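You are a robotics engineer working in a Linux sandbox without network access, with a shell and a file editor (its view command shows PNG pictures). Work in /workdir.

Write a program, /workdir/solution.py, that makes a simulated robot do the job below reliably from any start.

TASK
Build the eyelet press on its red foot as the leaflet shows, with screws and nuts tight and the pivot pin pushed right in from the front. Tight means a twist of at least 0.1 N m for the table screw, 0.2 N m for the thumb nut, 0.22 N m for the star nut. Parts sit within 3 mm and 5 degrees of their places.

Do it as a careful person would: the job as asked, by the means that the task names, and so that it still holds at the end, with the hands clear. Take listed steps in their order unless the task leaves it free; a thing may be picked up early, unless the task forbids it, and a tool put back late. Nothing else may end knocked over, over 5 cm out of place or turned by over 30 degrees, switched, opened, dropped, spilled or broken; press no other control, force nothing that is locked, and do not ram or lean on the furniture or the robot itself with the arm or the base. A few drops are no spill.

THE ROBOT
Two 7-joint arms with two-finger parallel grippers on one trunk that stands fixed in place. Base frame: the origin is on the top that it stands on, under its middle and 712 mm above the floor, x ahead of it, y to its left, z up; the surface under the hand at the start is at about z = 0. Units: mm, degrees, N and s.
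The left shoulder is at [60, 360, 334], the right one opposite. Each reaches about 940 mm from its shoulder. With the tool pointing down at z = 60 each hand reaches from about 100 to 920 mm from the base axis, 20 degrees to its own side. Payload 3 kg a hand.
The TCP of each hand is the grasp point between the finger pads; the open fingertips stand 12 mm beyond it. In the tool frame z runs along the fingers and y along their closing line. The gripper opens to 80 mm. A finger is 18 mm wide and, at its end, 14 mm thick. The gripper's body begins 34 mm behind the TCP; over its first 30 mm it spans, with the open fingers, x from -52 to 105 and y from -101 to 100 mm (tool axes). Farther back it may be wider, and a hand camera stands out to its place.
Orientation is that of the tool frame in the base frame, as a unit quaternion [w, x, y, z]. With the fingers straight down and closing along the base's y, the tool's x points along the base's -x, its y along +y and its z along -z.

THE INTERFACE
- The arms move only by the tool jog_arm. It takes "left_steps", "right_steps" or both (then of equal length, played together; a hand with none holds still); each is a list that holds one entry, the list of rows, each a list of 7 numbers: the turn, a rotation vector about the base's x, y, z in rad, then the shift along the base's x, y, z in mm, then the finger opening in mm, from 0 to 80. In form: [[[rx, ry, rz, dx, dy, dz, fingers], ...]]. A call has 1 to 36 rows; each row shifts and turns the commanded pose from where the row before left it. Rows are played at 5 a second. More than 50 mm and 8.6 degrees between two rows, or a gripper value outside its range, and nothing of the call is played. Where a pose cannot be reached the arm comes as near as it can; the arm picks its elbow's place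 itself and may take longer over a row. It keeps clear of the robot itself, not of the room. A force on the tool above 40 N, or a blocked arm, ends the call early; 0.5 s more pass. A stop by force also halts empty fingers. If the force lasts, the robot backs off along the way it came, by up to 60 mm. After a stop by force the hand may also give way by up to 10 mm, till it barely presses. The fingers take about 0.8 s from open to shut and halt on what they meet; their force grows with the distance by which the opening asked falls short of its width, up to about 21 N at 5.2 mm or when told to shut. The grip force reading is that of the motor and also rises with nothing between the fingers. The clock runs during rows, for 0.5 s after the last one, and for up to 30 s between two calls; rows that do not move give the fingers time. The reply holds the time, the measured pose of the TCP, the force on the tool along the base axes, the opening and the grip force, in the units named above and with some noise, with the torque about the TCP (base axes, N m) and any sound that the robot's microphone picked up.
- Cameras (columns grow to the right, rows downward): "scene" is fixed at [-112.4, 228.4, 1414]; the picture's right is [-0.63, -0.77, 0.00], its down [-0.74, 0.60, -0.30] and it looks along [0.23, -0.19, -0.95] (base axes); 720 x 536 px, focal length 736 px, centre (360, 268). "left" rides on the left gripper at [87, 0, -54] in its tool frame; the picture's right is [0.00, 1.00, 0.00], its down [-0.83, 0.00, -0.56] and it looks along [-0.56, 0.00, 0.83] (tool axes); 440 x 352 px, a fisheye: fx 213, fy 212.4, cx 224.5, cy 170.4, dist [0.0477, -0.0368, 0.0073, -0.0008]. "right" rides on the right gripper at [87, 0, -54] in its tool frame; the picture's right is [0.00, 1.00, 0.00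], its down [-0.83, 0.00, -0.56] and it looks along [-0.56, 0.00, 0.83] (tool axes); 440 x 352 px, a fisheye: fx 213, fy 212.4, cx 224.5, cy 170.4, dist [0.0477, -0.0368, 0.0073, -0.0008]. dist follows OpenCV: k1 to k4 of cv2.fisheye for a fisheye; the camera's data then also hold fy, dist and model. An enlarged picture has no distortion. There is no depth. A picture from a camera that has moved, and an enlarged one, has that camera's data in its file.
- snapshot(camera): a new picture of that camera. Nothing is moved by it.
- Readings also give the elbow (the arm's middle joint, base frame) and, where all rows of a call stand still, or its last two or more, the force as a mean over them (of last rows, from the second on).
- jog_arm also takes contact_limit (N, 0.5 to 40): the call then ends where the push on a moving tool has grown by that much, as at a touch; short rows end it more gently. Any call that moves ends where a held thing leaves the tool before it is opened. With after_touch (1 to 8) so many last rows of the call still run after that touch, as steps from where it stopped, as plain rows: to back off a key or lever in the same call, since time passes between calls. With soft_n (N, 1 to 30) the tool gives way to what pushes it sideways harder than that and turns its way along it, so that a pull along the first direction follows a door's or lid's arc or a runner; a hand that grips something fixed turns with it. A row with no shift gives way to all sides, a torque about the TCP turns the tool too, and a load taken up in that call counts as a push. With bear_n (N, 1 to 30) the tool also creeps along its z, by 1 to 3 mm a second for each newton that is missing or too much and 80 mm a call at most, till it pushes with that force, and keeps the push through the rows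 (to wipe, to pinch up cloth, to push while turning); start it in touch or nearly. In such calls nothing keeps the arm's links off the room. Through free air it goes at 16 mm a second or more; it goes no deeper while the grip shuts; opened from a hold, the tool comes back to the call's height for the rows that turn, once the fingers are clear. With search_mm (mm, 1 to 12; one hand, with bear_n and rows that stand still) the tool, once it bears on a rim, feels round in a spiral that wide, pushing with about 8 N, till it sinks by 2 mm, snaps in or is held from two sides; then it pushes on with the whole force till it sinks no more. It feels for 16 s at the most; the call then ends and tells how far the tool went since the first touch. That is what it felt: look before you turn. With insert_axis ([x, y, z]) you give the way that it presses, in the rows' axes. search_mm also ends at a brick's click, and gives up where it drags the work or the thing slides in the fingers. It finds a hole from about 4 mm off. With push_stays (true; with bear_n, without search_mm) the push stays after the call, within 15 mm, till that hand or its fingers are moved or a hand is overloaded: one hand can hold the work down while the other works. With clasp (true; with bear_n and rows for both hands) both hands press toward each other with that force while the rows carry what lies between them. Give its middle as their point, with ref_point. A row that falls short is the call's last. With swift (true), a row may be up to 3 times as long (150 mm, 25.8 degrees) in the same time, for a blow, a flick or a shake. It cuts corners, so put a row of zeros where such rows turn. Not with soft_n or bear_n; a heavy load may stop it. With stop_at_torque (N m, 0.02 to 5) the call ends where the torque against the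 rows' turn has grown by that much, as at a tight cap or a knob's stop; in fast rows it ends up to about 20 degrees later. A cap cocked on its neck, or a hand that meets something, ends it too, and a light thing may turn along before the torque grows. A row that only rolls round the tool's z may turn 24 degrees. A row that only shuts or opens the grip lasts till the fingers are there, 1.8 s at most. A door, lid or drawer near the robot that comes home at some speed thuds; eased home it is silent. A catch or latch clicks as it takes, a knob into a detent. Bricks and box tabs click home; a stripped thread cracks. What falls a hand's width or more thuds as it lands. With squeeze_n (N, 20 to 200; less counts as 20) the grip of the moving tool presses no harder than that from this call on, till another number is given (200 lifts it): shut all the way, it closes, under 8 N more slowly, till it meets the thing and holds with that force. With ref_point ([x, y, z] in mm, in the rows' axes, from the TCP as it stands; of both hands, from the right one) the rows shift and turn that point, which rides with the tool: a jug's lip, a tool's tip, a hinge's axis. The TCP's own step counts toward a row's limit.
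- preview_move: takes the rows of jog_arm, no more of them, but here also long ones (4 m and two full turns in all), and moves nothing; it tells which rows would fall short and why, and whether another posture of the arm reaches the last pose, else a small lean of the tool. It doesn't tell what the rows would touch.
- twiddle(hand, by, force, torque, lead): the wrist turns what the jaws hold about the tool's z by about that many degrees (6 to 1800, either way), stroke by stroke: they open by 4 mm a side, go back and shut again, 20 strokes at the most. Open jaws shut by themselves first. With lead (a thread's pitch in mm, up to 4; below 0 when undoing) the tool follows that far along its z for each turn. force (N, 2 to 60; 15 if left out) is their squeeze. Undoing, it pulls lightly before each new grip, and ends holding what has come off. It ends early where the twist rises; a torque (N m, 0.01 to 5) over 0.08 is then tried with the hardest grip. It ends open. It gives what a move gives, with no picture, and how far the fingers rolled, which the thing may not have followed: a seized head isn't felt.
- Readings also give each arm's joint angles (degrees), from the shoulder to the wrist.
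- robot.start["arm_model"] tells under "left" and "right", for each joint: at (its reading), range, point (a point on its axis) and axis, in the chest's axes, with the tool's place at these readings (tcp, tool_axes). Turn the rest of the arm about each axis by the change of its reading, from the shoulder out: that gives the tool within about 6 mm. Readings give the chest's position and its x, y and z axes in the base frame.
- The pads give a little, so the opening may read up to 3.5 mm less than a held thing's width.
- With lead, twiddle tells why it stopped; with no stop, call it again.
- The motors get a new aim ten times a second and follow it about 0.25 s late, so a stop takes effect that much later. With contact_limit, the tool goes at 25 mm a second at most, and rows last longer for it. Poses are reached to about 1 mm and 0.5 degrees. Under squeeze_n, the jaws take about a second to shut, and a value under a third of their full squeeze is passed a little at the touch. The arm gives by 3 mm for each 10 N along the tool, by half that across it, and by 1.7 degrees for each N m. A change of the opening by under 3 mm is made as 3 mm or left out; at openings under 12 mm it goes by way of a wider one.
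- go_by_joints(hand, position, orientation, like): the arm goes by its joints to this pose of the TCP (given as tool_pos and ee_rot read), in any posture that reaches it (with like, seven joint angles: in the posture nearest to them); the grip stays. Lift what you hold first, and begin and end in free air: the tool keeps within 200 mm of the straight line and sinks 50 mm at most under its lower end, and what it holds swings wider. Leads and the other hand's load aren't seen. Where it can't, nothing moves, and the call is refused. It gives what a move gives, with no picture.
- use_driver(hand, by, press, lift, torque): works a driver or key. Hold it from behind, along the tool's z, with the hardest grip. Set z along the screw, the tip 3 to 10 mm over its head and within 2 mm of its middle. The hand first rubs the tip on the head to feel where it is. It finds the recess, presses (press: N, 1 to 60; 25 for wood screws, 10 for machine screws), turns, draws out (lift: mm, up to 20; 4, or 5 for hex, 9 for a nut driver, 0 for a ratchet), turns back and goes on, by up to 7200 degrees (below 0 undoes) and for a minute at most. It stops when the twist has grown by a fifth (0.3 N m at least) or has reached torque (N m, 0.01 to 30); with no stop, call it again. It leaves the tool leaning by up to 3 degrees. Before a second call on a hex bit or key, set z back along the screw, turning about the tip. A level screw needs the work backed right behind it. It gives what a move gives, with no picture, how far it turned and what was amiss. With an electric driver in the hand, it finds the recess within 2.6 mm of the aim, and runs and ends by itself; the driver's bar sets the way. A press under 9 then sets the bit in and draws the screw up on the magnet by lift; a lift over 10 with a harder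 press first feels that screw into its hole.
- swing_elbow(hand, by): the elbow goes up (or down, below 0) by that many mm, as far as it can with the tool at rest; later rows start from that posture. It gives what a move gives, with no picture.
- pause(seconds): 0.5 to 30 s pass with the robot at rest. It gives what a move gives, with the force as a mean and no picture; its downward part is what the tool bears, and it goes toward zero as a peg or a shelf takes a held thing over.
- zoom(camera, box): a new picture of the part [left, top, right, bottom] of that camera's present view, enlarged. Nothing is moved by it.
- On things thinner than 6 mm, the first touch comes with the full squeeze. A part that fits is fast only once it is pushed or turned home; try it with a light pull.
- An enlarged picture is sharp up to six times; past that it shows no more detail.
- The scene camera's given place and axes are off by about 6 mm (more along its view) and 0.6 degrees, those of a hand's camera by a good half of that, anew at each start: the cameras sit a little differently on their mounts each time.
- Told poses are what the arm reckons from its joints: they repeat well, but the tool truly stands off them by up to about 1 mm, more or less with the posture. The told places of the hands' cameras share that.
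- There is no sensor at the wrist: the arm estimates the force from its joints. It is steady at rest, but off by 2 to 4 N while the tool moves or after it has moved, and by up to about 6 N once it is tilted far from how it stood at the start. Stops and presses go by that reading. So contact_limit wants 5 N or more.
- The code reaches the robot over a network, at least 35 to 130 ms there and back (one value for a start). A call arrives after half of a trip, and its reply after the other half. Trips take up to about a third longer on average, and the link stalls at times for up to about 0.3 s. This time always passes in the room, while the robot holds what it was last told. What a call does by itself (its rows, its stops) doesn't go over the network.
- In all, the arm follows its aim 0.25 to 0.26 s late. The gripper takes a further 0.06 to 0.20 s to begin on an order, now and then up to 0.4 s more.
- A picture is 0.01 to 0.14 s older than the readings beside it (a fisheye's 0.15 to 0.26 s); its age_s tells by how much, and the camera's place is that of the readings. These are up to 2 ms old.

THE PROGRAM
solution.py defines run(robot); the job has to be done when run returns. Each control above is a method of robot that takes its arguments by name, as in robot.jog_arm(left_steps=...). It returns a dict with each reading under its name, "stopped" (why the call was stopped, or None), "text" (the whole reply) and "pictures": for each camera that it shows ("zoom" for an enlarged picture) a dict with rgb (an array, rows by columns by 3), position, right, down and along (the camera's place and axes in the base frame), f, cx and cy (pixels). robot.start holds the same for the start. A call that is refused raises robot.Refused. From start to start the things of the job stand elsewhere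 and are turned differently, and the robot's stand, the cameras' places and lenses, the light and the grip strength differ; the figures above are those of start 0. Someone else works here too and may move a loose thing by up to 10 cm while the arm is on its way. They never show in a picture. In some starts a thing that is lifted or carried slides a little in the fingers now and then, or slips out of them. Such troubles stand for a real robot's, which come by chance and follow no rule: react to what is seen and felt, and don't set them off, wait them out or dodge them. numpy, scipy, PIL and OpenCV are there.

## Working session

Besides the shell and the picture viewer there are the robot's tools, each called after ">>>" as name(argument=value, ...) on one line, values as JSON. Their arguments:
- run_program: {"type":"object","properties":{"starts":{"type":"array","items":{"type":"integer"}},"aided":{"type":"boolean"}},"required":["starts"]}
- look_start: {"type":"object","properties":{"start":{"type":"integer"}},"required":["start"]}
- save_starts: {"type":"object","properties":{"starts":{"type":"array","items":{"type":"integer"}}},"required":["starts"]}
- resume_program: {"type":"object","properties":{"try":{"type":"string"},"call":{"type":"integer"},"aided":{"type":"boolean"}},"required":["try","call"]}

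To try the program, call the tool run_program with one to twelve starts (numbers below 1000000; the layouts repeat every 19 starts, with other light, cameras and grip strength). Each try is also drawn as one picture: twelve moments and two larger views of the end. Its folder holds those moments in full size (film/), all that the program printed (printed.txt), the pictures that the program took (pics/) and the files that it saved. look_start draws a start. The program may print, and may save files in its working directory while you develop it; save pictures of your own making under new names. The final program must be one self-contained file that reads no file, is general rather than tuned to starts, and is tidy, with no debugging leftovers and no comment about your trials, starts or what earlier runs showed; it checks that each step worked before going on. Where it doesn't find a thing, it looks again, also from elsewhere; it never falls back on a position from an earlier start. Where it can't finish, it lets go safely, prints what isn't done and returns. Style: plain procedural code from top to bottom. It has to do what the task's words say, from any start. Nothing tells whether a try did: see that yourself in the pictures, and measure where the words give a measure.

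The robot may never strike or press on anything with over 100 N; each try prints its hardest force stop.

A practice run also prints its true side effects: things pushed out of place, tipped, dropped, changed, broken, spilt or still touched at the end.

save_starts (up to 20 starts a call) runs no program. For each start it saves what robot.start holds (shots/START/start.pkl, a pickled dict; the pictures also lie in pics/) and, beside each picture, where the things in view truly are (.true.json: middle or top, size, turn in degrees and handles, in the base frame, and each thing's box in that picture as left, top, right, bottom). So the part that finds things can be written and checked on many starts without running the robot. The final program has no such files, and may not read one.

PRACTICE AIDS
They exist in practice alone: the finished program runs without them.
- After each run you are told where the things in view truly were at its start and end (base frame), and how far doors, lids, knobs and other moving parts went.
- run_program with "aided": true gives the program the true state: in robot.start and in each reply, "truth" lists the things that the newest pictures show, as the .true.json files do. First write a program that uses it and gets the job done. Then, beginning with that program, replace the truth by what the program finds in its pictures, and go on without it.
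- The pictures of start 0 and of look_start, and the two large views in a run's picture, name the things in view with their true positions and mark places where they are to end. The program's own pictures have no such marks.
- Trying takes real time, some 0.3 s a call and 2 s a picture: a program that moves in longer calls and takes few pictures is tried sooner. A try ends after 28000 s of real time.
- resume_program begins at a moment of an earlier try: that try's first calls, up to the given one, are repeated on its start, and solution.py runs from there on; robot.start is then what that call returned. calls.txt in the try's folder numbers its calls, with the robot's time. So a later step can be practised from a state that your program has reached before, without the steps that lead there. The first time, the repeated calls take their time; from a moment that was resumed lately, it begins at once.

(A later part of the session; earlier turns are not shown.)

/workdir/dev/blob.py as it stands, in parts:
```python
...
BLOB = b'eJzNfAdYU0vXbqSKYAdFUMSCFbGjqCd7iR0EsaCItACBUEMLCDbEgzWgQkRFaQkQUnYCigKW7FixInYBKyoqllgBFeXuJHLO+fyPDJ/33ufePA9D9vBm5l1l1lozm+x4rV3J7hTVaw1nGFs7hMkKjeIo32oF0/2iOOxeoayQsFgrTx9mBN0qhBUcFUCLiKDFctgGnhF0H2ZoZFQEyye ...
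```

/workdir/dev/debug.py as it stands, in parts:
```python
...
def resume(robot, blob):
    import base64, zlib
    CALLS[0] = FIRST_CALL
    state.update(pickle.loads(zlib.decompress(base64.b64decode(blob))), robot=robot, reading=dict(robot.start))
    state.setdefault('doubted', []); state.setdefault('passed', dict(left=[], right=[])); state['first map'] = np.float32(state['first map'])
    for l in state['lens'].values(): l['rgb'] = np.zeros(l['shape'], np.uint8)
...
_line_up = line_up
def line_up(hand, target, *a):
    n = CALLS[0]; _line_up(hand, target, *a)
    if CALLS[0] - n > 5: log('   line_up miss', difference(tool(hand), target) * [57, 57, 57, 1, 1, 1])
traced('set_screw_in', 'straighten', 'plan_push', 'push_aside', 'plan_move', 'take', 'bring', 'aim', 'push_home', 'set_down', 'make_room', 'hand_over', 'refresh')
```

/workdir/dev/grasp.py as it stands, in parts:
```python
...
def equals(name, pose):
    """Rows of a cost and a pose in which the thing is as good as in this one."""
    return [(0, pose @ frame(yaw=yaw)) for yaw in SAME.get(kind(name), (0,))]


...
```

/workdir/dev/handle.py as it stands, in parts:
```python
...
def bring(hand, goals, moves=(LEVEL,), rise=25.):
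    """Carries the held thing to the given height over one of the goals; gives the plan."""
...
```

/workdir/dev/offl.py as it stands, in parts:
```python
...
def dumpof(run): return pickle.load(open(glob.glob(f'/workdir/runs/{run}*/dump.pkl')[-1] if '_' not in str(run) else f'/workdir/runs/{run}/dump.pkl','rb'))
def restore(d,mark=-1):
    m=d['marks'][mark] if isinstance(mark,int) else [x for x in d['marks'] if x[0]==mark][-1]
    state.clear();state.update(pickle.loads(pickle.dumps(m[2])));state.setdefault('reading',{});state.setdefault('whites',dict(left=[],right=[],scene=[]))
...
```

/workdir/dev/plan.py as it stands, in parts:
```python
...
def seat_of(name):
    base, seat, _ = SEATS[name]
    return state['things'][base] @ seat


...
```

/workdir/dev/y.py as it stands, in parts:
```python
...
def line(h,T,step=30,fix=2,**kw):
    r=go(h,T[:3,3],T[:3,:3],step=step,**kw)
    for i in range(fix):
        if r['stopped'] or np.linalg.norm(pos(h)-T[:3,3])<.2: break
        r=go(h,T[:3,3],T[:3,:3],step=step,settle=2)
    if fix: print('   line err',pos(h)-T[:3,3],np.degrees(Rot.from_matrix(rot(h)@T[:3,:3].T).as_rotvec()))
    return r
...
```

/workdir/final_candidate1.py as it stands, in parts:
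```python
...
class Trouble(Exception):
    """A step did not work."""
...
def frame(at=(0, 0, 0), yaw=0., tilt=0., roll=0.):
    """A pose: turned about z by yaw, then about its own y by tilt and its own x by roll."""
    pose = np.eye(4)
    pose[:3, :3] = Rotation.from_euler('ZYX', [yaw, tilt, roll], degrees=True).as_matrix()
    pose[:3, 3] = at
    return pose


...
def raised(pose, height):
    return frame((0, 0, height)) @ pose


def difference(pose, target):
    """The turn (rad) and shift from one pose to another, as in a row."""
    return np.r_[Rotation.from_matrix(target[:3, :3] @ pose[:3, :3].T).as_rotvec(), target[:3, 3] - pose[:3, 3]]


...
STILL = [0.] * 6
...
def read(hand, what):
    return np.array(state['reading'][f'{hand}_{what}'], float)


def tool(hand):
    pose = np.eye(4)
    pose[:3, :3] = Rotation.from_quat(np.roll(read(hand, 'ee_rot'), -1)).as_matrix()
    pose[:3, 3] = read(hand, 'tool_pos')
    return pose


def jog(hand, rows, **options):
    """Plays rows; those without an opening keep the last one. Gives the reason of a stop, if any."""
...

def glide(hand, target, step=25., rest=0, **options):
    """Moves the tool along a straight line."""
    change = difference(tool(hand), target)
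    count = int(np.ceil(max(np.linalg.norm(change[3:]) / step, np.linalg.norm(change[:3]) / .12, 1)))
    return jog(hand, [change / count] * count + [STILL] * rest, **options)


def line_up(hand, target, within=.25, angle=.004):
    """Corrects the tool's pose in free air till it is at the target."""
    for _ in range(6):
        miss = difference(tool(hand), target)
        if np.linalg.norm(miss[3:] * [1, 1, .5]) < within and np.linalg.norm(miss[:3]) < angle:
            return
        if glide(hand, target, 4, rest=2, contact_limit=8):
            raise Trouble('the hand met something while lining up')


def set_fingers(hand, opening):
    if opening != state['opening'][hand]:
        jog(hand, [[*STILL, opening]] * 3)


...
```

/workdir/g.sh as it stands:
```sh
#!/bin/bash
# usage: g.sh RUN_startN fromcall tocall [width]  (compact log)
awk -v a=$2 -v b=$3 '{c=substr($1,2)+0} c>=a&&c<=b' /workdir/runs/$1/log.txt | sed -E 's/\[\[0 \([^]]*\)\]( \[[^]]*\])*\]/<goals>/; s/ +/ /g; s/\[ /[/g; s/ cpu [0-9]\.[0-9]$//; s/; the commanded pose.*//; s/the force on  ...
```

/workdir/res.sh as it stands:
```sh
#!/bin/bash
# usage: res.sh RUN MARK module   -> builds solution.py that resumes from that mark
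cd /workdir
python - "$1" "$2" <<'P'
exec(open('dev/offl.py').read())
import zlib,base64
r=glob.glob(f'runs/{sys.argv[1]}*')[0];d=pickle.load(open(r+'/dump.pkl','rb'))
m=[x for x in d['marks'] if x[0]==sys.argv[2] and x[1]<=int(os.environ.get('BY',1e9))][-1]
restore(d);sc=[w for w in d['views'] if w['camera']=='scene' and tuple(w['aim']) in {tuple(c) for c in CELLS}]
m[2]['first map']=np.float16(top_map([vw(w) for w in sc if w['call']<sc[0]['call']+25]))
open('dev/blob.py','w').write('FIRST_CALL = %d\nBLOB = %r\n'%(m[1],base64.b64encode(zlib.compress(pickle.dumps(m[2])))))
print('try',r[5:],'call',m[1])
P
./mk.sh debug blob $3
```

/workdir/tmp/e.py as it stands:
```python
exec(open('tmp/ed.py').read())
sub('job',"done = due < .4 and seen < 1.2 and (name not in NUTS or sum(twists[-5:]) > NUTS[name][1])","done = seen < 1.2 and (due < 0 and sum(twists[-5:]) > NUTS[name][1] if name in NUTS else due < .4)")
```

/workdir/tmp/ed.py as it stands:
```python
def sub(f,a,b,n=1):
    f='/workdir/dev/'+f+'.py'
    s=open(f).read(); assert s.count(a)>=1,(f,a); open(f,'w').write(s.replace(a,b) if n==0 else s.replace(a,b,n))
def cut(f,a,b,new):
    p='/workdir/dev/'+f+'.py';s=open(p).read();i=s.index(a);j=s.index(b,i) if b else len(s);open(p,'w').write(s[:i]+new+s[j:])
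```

```bash
cd /workdir; ./g.sh 069_start140 200 900 230 | grep -v "found" | head -90
```

```text
[208 259s] MARK held screw1
[212 264s] fit screw1 [0] hold d [0.07 0.01 0.13] [0. 0.15 0 ] score 0.45 sight 0.45
[213 269s] bring left <24> 25.00 -> <left tilt 0 cost 1 0 wait -45 at (334.0 -7.5 43.6 | 0.1 0 0.0) top [334. -7. 169.]>
[216 271s] fit screw1 [2] hold d [-0.14 0.08 -0.41] [-0.01 -0.29 0 ] score 0.34 sight 0.45
[216 271s] fit screw1 [1, 2] hold d [-0.27 0.13 -0.01] [-0.03 -0.01 0 ] score 0.49 sight 0.90
[217 271s] fit foot [1, 2, 3] d [-0.96 0.39 0 ] [0. 0 -0.25] score 0.59 sight 0.59
[223 278s] line_up miss [-0.37 -0.1 -0.05 -0.16 0.21 0.39]
[223 278s] aim left screw1 (0.0 0 0.0 | 90.0 0 0.0) [0 0 -1.] -> (332.9 -7.2 43.6 | 179.8 0 -180.0)
[225 278s] fit table [4, 5] d [0.19 -0.36 0.02] [0 0 0.89] score 0.62 sight 1.21
[225 278s] off [0.59 -0.75 0 ]
[228 282s] > jog_arm stopped in row 5 (left hand): contact
[228 282s] probe (0, 0) [0.14 -0.18 3.61]
[232 287s] probe [1.3 0 ] [0.84 0.32 -2.29]
[237 293s] > jog_arm stopped in row 8 (left hand): contact
[237 293s] probe (0, 0) [0.16 -0.23 0.11]
[237 293s] set_screw_in left screw1 (332.9 -7.2 43.6 | 179.8 0 -180.0) -> True
[237 293s] left 0.10523057455445439
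[242 302s] fit screw1 [6, 7] d [-0.3 0.37 -0.52] [-0.15 -0.07 0 ] score 0.47 sight 1.15
[242 302s] MARK mount screw1
[242 302s] plan_move screw2 <24> 25.00  36 -> <left tilt 0 cost 1 1 wait -45 at (412.5 -301.2 35.0 | 35.2 0 0) top [412. -301. 160.]>
[247 308s] fit screw2 [8] d [-0.34 0.46 0 ] [0 0 0.] score 0.60 sight 0.62
[249 313s] fit screw2 [9] d [-0.63 -0.09 -0.01] [0. 0 0] score 0.55 sight 0.63
[253 319s] fit screw2 [10] hold d [0.17 0.02 0 ] [0 0 0] score 0.26 sight 0.22
[255 326s] take screw2 <left tilt 0 cost 1 1 wait -45 at (412.5 -301.2 35.0 | 35.2 0 0) top [412. -301. 160.]> -> None
[255 326s] MARK held screw2
[259 331s] fit screw2 [11] hold d [0.07 0.12 -0.09] [-0.03 0.14 0 ] score 0.41 sight 0.45
[260 336s] bring left <24> 25.00 -> <left tilt 0 cost 1 0 wait -45 at (333.8 -63.3 43.4 | -59.9 0.1 0) top [334. -63. 168.]>
[263 338s] fit screw2 [13] hold d [0.02 0.02 -0.68] [0 0.06 0 ] score 0.31 sight 0.45
[263 338s] fit screw2 [12, 13] hold d [-0.19 0.03 -0.01] [0 0 0] score 0.38 sight 0.90
[264 338s] fit foot [12, 13, 14] d [-0.09 0.06 0.01] [0. 0 -0.25] score 0.50 sight 0.28
[270 345s] line_up miss [0.09 0.06 -0.16 0.06 0.77 0.42]
[270 345s] aim left screw2 (0.0 0 0.0 | 30.0 0 0.0) [0 0 -1.] -> (333.5 -63.1 43.4 | 119.8 -0.1 -180.0)
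[272 345s] fit table [15, 16] d [0.39 -0.46 0.01] [0 0 0.86] score 0.54 sight 1.17
[272 345s] off [1.03 -0.52 0 ]
[276 351s] probe (0, 0) [0.32 -0.31 -2.22]
[283 358s] line_up miss [0.15 0.16 -0.16 -0.53 0.21 0.62]
[284 360s] > jog_arm stopped in row 8 (left hand): contact
[284 360s] probe (0, 0) [-0.47 -0.51 -0.32]
[284 360s] set_screw_in left screw2 (333.5 -63.1 43.4 | 119.8 -0.1 -180.0) -> True
[284 360s] left -0.31552085413365205
[289 369s] fit screw2 [17, 18] d [-0.2 0.61 0.09] [-0.23 -0.16 0.01] score 0.50 sight 1.15
[289 369s] MARK mount screw2
[294 378s] MARK end
[294 378s] real 118 cpu 3
```

```bash
cd /workdir && cat > dev/e21.py <<'E'
def run(robot):
    resume(robot, BLOB)
    hand='left'; name='screw1'
    plan = bring(hand, equals(name, seat_of(name)))
    base = raised(tool(hand), 10); rng=np.random.default_rng(1)
    for trial in range(18):
        gain=(1,.6,.4)[trial%3]
        target=frame(rng.uniform(-3,3,3))@base; out=[]
        for k in range(8):
            miss=difference(tool(hand),target)
            out.append('%.2f/%.2f/%.2f'%(np.linalg.norm(miss[3:5]),miss[5],57*np.linalg.norm(miss[:3])))
            jog(hand,[miss*(1 if k==0 else gain),STILL,STILL],contact_limit=8)
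        print(gain,*out[1:])
E
BY=210 ./res.sh 067_start140 "held screw1" "e21"
```

```text
try 067_start140 call 208
2601 /workdir/solution.py
```

>>> resume_program(try="067_start140", call=208)

```text
start 140: the program ran to its end; ended at 433 s after 149 calls; force stops 0; side effects: ep screw0 is still touched; picture: runs/070_start140/film.png
truly, at the start (base frame, mm): press table middle [306.0, 123.0, 4.0], turned -97.0 degrees; eyelet anvil middle [437.0, -103.0, 17.0], turned 62.0 degrees; edge guide middle [462.0, 155.0, 9.0], turned -172.0 degrees; spacer tube middle [151.0, 104.0, 30.0], turned 9.0 degrees; press arm middle [385.0, 107.0, 39.0], turned 101.0 degrees; clamp collar middle [217.0, 121.0, 4.0], turned -144.0 degrees; return spring middle [185.0, 238.0, 13.0], turned 52.0 degrees; press ram middle [422.0, -403.0, 52.0], turned -85.0 degrees; press lever middle [454.0, -466.0, 11.0], turned 8.0 degrees; pivot pin middle [326.0, -409.0, 20.0], turned -85.0 degrees; table screw middle [409.0, -259.0, 19.0], turned -85.0 degrees; table screw middle [413.0, -301.0, 19.0], turned -85.0 degrees; thumb nut middle [109.0, -228.0, 8.0], turned -93.0 degrees; star nut middle [218.0, -350.0, 8.0], turned -94.0 degrees; desk fan plug middle [685.0, 130.0, 160.0], turned -90.0 degrees; desk fan vanes middle [414.0, 344.0, 265.0], turned to 0.0 degrees (shut 0.0, open 180.0)
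truly, at the end (base frame, mm): press table middle [335.0, -36.0, 24.0], turned -89.0 degrees; eyelet anvil middle [437.0, -103.0, 17.0], turned 62.0 degrees; edge guide middle [462.0, 155.0, 9.0], turned -172.0 degrees; spacer tube middle [151.0, 104.0, 30.0], turned 9.0 degrees; press arm middle [441.0, 20.0, 39.0], turned 90.0 degrees; clamp collar middle [217.0, 121.0, 4.0], turned -144.0 degrees; return spring middle [185.0, 238.0, 13.0], turned 52.0 degrees; press ram middle [422.0, -402.0, 52.0], turned -85.0 degrees; press lever middle [454.0, -466.0, 11.0], turned 8.0 degrees; pivot pin middle [327.0, -409.0, 20.0], turned -85.0 degrees; table screw middle [336.0, -9.0, 63.0], turned -45.0 degrees; table screw middle [413.0, -301.0, 19.0], turned -85.0 degrees; thumb nut middle [109.0, -228.0, 8.0], turned -93.0 degrees; star nut middle [218.0, -350.0, 8.0], turned -94.0 degrees; cross screwdriver middle [180.0, -105.0, 15.0], turned -79.0 degrees; leaflet middle [581.0, -139.0, 133.0], turned -91.0 degrees
truly, parts that move: desk fan vanes turns from 0 (shut) to 180 (open) degrees: 0 at the start, 0 to 0 on the way, 0 at the end
1 0.57/-0.44/0.00 0.44/-0.14/0.00 0.75/-0.04/0.00 0.34/-0.14/0.00 0.29/-0.14/0.00 0.52/0.16/0.11 0.68/-0.04/0.00
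0.6 0.83/0.04/0.00 0.63/0.44/0.00 0.47/-0.26/0.11 0.47/-0.26/0.11 0.70/-0.06/0.00 0.69/-0.06/0.00 0.47/-0.16/0.11
0.4 0.67/0.70/0.00 0.35/-0.40/0.47 0.36/0.50/0.16 0.36/0.50/0.16 0.36/0.50/0.16 0.17/0.10/0.16 0.23/0.30/0.47
1 0.07/-0.27/0.16 0.04/-0.27/0.58 0.10/-0.27/0.11 0.10/-0.27/0.11 0.18/0.83/0.16 1.11/-0.07/0.16 0.19/-0.17/0.47
0.6 0.57/0.22/0.16 0.57/0.22/0.16 0.54/0.22/0.11 0.54/0.22/0.11 0.57/0.12/0.16 0.57/0.22/0.11 0.54/-0.68/0.16
0.4 0.24/-0.18/0.11 0.24/-0.18/0.11 0.24/-0.18/0.11 0.24/-0.18/0.11 0.24/-0.18/0.11 0.24/-0.18/0.11 0.24/-0.18/0.11
1 0.79/0.00/0.81 0.32/0.10/0.48 0.28/0.20/0.32 0.19/0.20/0.23 0.19/0.20/0.23 0.68/-0.80/0.25 0.89/-0.20/0.48
0.6 0.75/0.48/0.23 0.32/0.48/0.25 0.46/-0.52/0.25 0.46/-0.52/0.25 0.85/0.58/0.36 0.44/0.28/0.36 0.85/-0.52/0.25
0.4 0.30/0.05/0.36 0.37/0.15/0.36 0.37/0.05/0.23 0.31/0.15/0.23 0.65/0.05/0.25 0.46/0.15/0.25 0.31/0.15/0.25
1 0.24/-0.68/0.25 0.75/0.22/0.38 0.36/0.52/0.25 0.54/-0.48/0.25 0.30/0.12/0.43 0.36/0.22/0.52 0.69/0.22/0.25
0.6 0.22/-0.36/0.28 0.22/-0.26/0.28 0.14/0.84/0.38 0.81/-0.36/0.38 0.31/-0.06/0.43 0.31/-0.06/0.28 0.31/-0.06/0.28
0.4 1.27/-0.10/0.25 0.46/-0.10/0.25 0.46/-0.10/0.25 0.37/-0.20/0.25 0.37/-0.10/0.36 0.37/-0.10/0.36 0.36/-0.10/0.25
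1 0.71/0.06/0.50 0.57/-0.04/0.16 0.71/0.06/0.16 0.41/-0.24/0.16 0.50/-0.14/0.58 0.69/0.06/0.16 0.41/0.06/0.16
0.6 0.55/-0.18/0.36 0.55/-0.18/0.36 0.17/-0.08/0.48 0.09/0.02/0.25 0.40/0.02/0.25 0.40/0.02/0.25 0.40/0.12/0.36
0.4 0.35/-0.16/0.70 0.45/-0.16/0.51 0.44/-0.16/0.25 0.44/-0.06/0.25 0.44/-0.06/0.25 0.23/0.04/0.36 0.23/0.04/0.36
1 0.29/-0.18/0.16 0.29/-0.08/0.16 0.94/0.92/0.36 0.89/-0.68/0.25 0.50/0.62/0.25 0.44/-0.28/0.38 0.90/-0.18/0.51
0.6 0.34/0.40/0.41 0.34/0.40/0.41 0.20/0.50/0.25 0.20/0.40/0.25 0.52/-0.20/0.25 0.59/-0.30/0.25 0.18/-0.10/0.25
0.4 0.59/0.31/0.23 0.50/0.31/0.23 0.41/-0.59/0.28 0.41/-0.59/0.38 0.56/-0.19/0.25 0.56/-0.19/0.25 0.66/-0.09/0.25
```

```bash
cd /workdir && python - <<'E'
exec(open('tmp/ed.py').read())
cut('io',"def line_up(","def set_fingers",'''def line_up(hand, target, within=.25, angle=.004):
    """Corrects the tool's pose in free air till it is at the target. The joints move in small jerks, so it asks less with each try."""
    for tries in range(12):
        miss, ease = difference(tool(hand), target), 1 + .13 * tries
        if np.linalg.norm(miss[3:] * [1, 1, .5]) < within * ease and np.linalg.norm(miss[:3]) < angle * ease:
            return
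        if glide(hand, target, 4, 2, .6 if tries and np.linalg.norm(miss[3:]) < 1.5 else 1, contact_limit=8):
            raise Trouble('the hand met something while lining up')


''')
sub('io','''def glide(hand, target, step=25., rest=0, **options):
    """Moves the tool along a straight line."""
    change = difference(tool(hand), target)''','''def glide(hand, target, step=25., rest=0, share=1., **options):
    """Moves the tool along a straight line, by the given share of the way."""
    change = share * difference(tool(hand), target)''')
sub('debug',"if CALLS[0] - n > 5:","if CALLS[0] - n > 9:")
E
grep -n "MARK" runs/068_start140/log.txt | head; head -5 runs/068_start140/calls.txt; grep -n "^ *29[0-9]" runs/068_start140/calls.txt | head -3
```

```text
1:[208 259s] MARK held screw1
23:[245 312s] MARK mount screw1
29:[258 336s] MARK held screw2
55:[286 392s] MARK trouble
58:[298 412s] MARK trouble
60:[298 412s] MARK trouble
77:[398 482s] MARK search table
99:[524 710s] MARK trouble
111:[612 742s] MARK search table
130:[711 924s] MARK trouble
1 0.0 s snapshot
2 0.1 s snapshot
3 0.1 s snapshot
4 2.3 s jog_arm
5 4.2 s jog_arm
290:290 400.8 s go_by_joints
291:291 402.6 s go_by_joints
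292:292 404.5 s go_by_joints
```

```bash
cd /workdir && python - <<'E'
s=open('res.sh').read()
s=s.replace("restore(d);sc=","d=dumpof(os.environ['MAP']) if 'MAP' in os.environ else d;restore(d);sc=")
open('res.sh','w').write(s)
E
MAP=067_start140 BY=260 ./res.sh 068_start140 "held screw2" "step t2" && printf "ONLY = [0,1,2,3]\nCLOCK_CAP = 900\n" >> solution.py; sed -n 256,260p runs/068_start140/calls.txt
```

```text
try 068_start140 call 258
2601 /workdir/solution.py
256 330.0 s zoom
257 331.6 s jog_arm
258 336.5 s jog_arm
259 338.6 s go_by_joints
260 340.5 s go_by_joints
```

>>> resume_program(try="068_start140", call=258)

```text
start 140: the program ran to its end; ended at 640 s after 239 calls; force stops 0; side effects: none; picture: runs/071_start140/film.png
truly, at the start (base frame, mm): press table middle [306.0, 123.0, 4.0], turned -97.0 degrees; eyelet anvil middle [437.0, -103.0, 17.0], turned 62.0 degrees; edge guide middle [462.0, 155.0, 9.0], turned -172.0 degrees; spacer tube middle [151.0, 104.0, 30.0], turned 9.0 degrees; press arm middle [385.0, 107.0, 39.0], turned 101.0 degrees; clamp collar middle [217.0, 121.0, 4.0], turned -144.0 degrees; return spring middle [185.0, 238.0, 13.0], turned 52.0 degrees; press ram middle [422.0, -403.0, 52.0], turned -85.0 degrees; press lever middle [454.0, -466.0, 11.0], turned 8.0 degrees; pivot pin middle [326.0, -409.0, 20.0], turned -85.0 degrees; table screw middle [409.0, -259.0, 19.0], turned -85.0 degrees; table screw middle [413.0, -301.0, 19.0], turned -85.0 degrees; thumb nut middle [109.0, -228.0, 8.0], turned -93.0 degrees; star nut middle [218.0, -350.0, 8.0], turned -94.0 degrees; desk fan plug middle [685.0, 130.0, 160.0], turned -90.0 degrees; desk fan vanes middle [414.0, 344.0, 265.0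], turned to 0.0 degrees (shut 0.0, open 180.0)
truly, at the end (base frame, mm): press table middle [334.0, -34.0, 24.0], turned -92.0 degrees; eyelet anvil middle [437.0, -103.0, 17.0], turned 62.0 degrees; edge guide middle [462.0, 155.0, 9.0], turned -172.0 degrees; spacer tube middle [151.0, 104.0, 30.0], turned 9.0 degrees; press arm middle [441.0, 20.0, 39.0], turned 90.0 degrees; clamp collar middle [217.0, 121.0, 4.0], turned -144.0 degrees; return spring middle [185.0, 238.0, 13.0], turned 52.0 degrees; press ram middle [422.0, -402.0, 52.0], turned -85.0 degrees; press lever middle [454.0, -466.0, 11.0], turned 8.0 degrees; pivot pin middle [327.0, -409.0, 20.0], turned -84.0 degrees; table screw middle [334.0, -7.0, 27.0], turned -48.0 degrees; table screw middle [334.0, -63.0, 27.0], turned -90.0 degrees; thumb nut middle [109.0, -228.0, 8.0], turned -93.0 degrees; star nut middle [218.0, -350.0, 8.0], turned -94.0 degrees; desk fan vanes middle [414.0, 344.0, 265.0], turned to 0.0 degrees (shut 0.0, open 180.0)
truly, parts that move: desk fan vanes turns from 0 (shut) to 180 (open) degrees: 0 at the start, 0 to 0 on the way, 0 at the end
screw2: the table has shifted
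table: the table is not in its seat
table: the table is not to be found
END []
```

```bash
cd /workdir; ./g.sh 071_start140 200 1200 200 | grep -v "found" | head -90
```

```text
[258 336s] MARK held screw2
[262 342s] fit screw2 [0] hold d [0.05 0.05 -0.32] [-0.01 0.09 0 ] score 0.47 sight 0.45
[263 348s] bring left <24> 25.00 -> <left tilt -0 cost 1 0 wait -45 at (333.6 -63.1 43.9 | -59.9 0 0) top [334. -63. 169.]>
[266 349s] fit screw2 [2] hold d [0.07 0 -0.55] [0. 0.13 0 ] score 0.42 sight 0.45
[266 349s] fit screw2 [1, 2] hold d [-0.1 0 0 ] [0. 0 0] score 0.38 sight 0.90
[267 349s] fit foot [1, 2, 3] d [-0.07 0.11 0.01] [0. 0 -0.25] score 0.47 sight 0.29
[271 354s] aim left screw2 (0.0 0 0.0 | 30.0 0 0.0) [0 0 -1.] -> (333.4 -62.9 43.9 | 119.8 0 -180.0)
[273 354s] fit table [4, 5] d [-0.17 0.79 0 ] [0. 0 -1.13] score 0.08 sight 1.13
[273 354s] off [-0.53 0.69 0 ]
[273 354s] set_screw_in left screw2 (333.4 -62.9 43.9 | 119.8 0 -180.0) RAISED Trouble('the table has shifted')
[273 354s] TROUBLE mount screw2 the table has shifted
[285 376s] fit table [6, 7] d [-0.36 0.55 1.26] [0.7 -0.18 -0.13] score 0.07 sight 1.76
[285 376s] TROUBLE mount table the table is not in its seat
[292 394s] fit screw2 [8] hold d [0.02 -0.04 -0.4 ] [0.02 0.04 0 ] score 0.31 sight 0.45
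[293 399s] bring left <64> -> <left tilt -0 cost 42 0 wait -45 at (359.6 80.3 27.9 | -45.0 0 0) top [360. 80. 173.]>
[299 413s] fit screw2 [9, 10] d [-0.21 0.63 -0.01] [0. 0 0.1] score 0.65 sight 2.00
[299 413s] set_down left <64> -> None
[385 447s] MARK search table
[406 487s] EXAMINE table [628.98 139.54 1.93] views 80 82 0.23 (626.2 138.3 0 | 89.8 0 0) 0.22 (639.2 151.3 0 | 0.1 0 0)
[420 511s] EXAMINE table [333.85 -35.47 24. ] views 83 85 0.69 (322.7 -32.8 20.1 | -113.0 0 0) 0.69 (322.8 -32.8 20.1 | -112.8 0 0)
[420 511s] RESULT table ('(322.7 -32.8 19.0 | -113.0 0 0.0)', array([322.71, -32.82, 23. ]))
[431 536s] fit foot [86, 87] d [0.32 0.3 0 ] [0. 0 -0.11] score 0.45 sight 0.27
[439 551s] straighten table -> None
[449 566s] fit table [90, 91] d [0.48 0.69 0.26] [-0.07 -0.11 -1.68] score 0.78 sight 1.75
[449 566s] MARK mount table
[449 566s] plan_move screw2 <24> 25.00  36 -> <right tilt 0 cost 1 2 wait -45 at (360.2 80.6 27.0 | -29.6 -0.2 -0.1) top [360. 81. 172.]>
[454 576s] fit screw2 [92] d [0.48 -1.21 0 ] [0. 0 0] score 0.62 sight 1.00
[456 581s] fit screw2 [93] d [0.22 0.18 0 ] [0 0 -0.01] score 0.60 sight 1.00
[460 587s] fit screw2 [94] hold d [-0.63 0.11 -0.01] [-0.02 0 0 ] score 0.35 sight 0.45
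[462 595s] take screw2 <right tilt 0 cost 1 2 wait -45 at (360.2 80.6 27.0 | -29.6 -0.2 -0.1) top [360. 81. 172.]> -> None
[462 595s] MARK held screw2
[465 599s] fit screw2 [95] hold d [0.08 0.04 0.27] [-0.01 0.14 0 ] score 0.46 sight 0.45
[466 604s] bring right <24> 25.00 -> <right tilt -0 cost 1 0 wait -45 at (333.8 -63.7 43.6 | 45.1 0 0) top [334. -64. 169.]>
[469 605s] fit screw2 [97] hold d [-0.1 -0.05 0.01] [0.02 -0.2 0 ] score 0.51 sight 0.45
[469 605s] fit screw2 [96, 97] hold d [-0.06 -0.11 0 ] [0.03 0 0. ] score 0.51 sight 0.90
[470 605s] fit foot [96, 97, 98] d [0.65 0.15 0.01] [0. 0 -0.08] score 0.65 sight 0.60
[475 611s] aim right screw2 (0.0 0 0.0 | 135.0 0 0.0) [0 0 -1.] -> (334.3 -63.5 43.6 | -135.0 0 180.0)
[477 611s] fit table [99, 100] d [0.39 0.95 0.01] [0. 0 -1.79] score 0.68 sight 0.80
[477 611s] off [-1.1 0.81 0 ]
[483 619s] probe (0, 0) [-0.44 -0.04 -1.72]
[488 626s] > jog_arm stopped in row 7 (right hand): contact
[488 626s] probe (0, 0) [0.14 -0.88 0.78]
[488 626s] set_screw_in right screw2 (334.3 -63.5 43.6 | -135.0 0 180.0) -> True
[488 626s] left 0.7831468186725843
[493 634s] fit screw2 [101, 102] d [0.14 -0.07 0.27] [0.11 0.1 0.01] score 0.52 sight 1.21
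[493 634s] MARK mount screw2
[497 640s] MARK end
[497 640s] real 366 cpu 29
```

```bash
cd /workdir && cat mk.sh && ls dev && ./mk.sh debug step t2 && wc solution.py && tail -30 solution.py && python -c "import ast;ast.parse(open('solution.py').read())"
```

```text
#!/bin/bash
# usage: mk.sh extra...   (modules appended after the final ones)
cd /workdir/dev
out=/workdir/solution.py; : > $out
first=1
for m in head geo kin mod parts fit see body io plan find change survey grasp handle drive job "$@"; do
  [ -f $m.py ] || continue
  [ $first = 1 ] || printf '\n\n' >> $out
  first=0; cat $m.py >> $out
done
[ $# = 0 ] && sed -i -E '/^ +(log|mark)\(/d' $out
python -c "exec(open('$out').read(),{'open':lambda *a:None})" && wc -l $out
blob.py
body.py
change.py
data.py
debug.py
drive.py
drop.py
e1.py
e10.py
e11.py
e12.py
e13.py
e14.py
e15.py
e16.py
e17.py
e18.py
e19.py
e2.py
e20.py
e21.py
e3.py
e4.py
e5.py
e6.py
e7.py
e8.py
e9.py
find.py
fit.py
geo.py
grasp.py
handle.py
head.py
io.py
job.py
kin.py
mod.py
off.py
offl.py
offsee.py
parts.py
plan.py
see.py
showshots.py
step.py
survey.py
t1.py
t2.py
watch.py
xlib.py
y.py
2597 /workdir/solution.py
  2597  17295 134159 solution.py
_examine = examine
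def examine(name, place, hints):
    n = len(VIEWS); QUIET[0] += 1
    try: r = _examine(name, place, hints)
    finally: QUIET[0] -= 1
    r = sorted(r, key=first, reverse=True)
    log('EXAMINE', name, ball_of(name, place)[:3], 'views', n, len(VIEWS) - 1, *['%.2f %s' % (s, pp(p)) for s, p in r[:2]])
    if r: FITS.append((name, list(range(n, len(VIEWS))), place, r[0][1], all_things(), CALLS[0]))
    return r

_line_up = line_up
def line_up(hand, target, *a):
    n = CALLS[0]; _line_up(hand, target, *a)
    if CALLS[0] - n > 9: log('   line_up miss', difference(tool(hand), target) * [57, 57, 57, 1, 1, 1])
traced('set_screw_in', 'straighten', 'plan_push', 'push_aside', 'plan_move', 'take', 'bring', 'aim', 'push_home', 'set_down', 'make_room', 'hand_over', 'refresh')


ONLY = list(range(24))


_run, _begin = run, begin
def begin(robot):
    if 'BLOB' in globals(): resume(robot, BLOB)
    else: _begin(robot)
    state['done'] |= set(range(len(STEPS))) - set(globals().get('ONLY', range(99)))
def run(robot):
    try:
        _run(robot); print('END', steps_left())
    except Exception: log(traceback.format_exc()); print('FAILED', traceback.format_exc()[-300:])
    finish()
```

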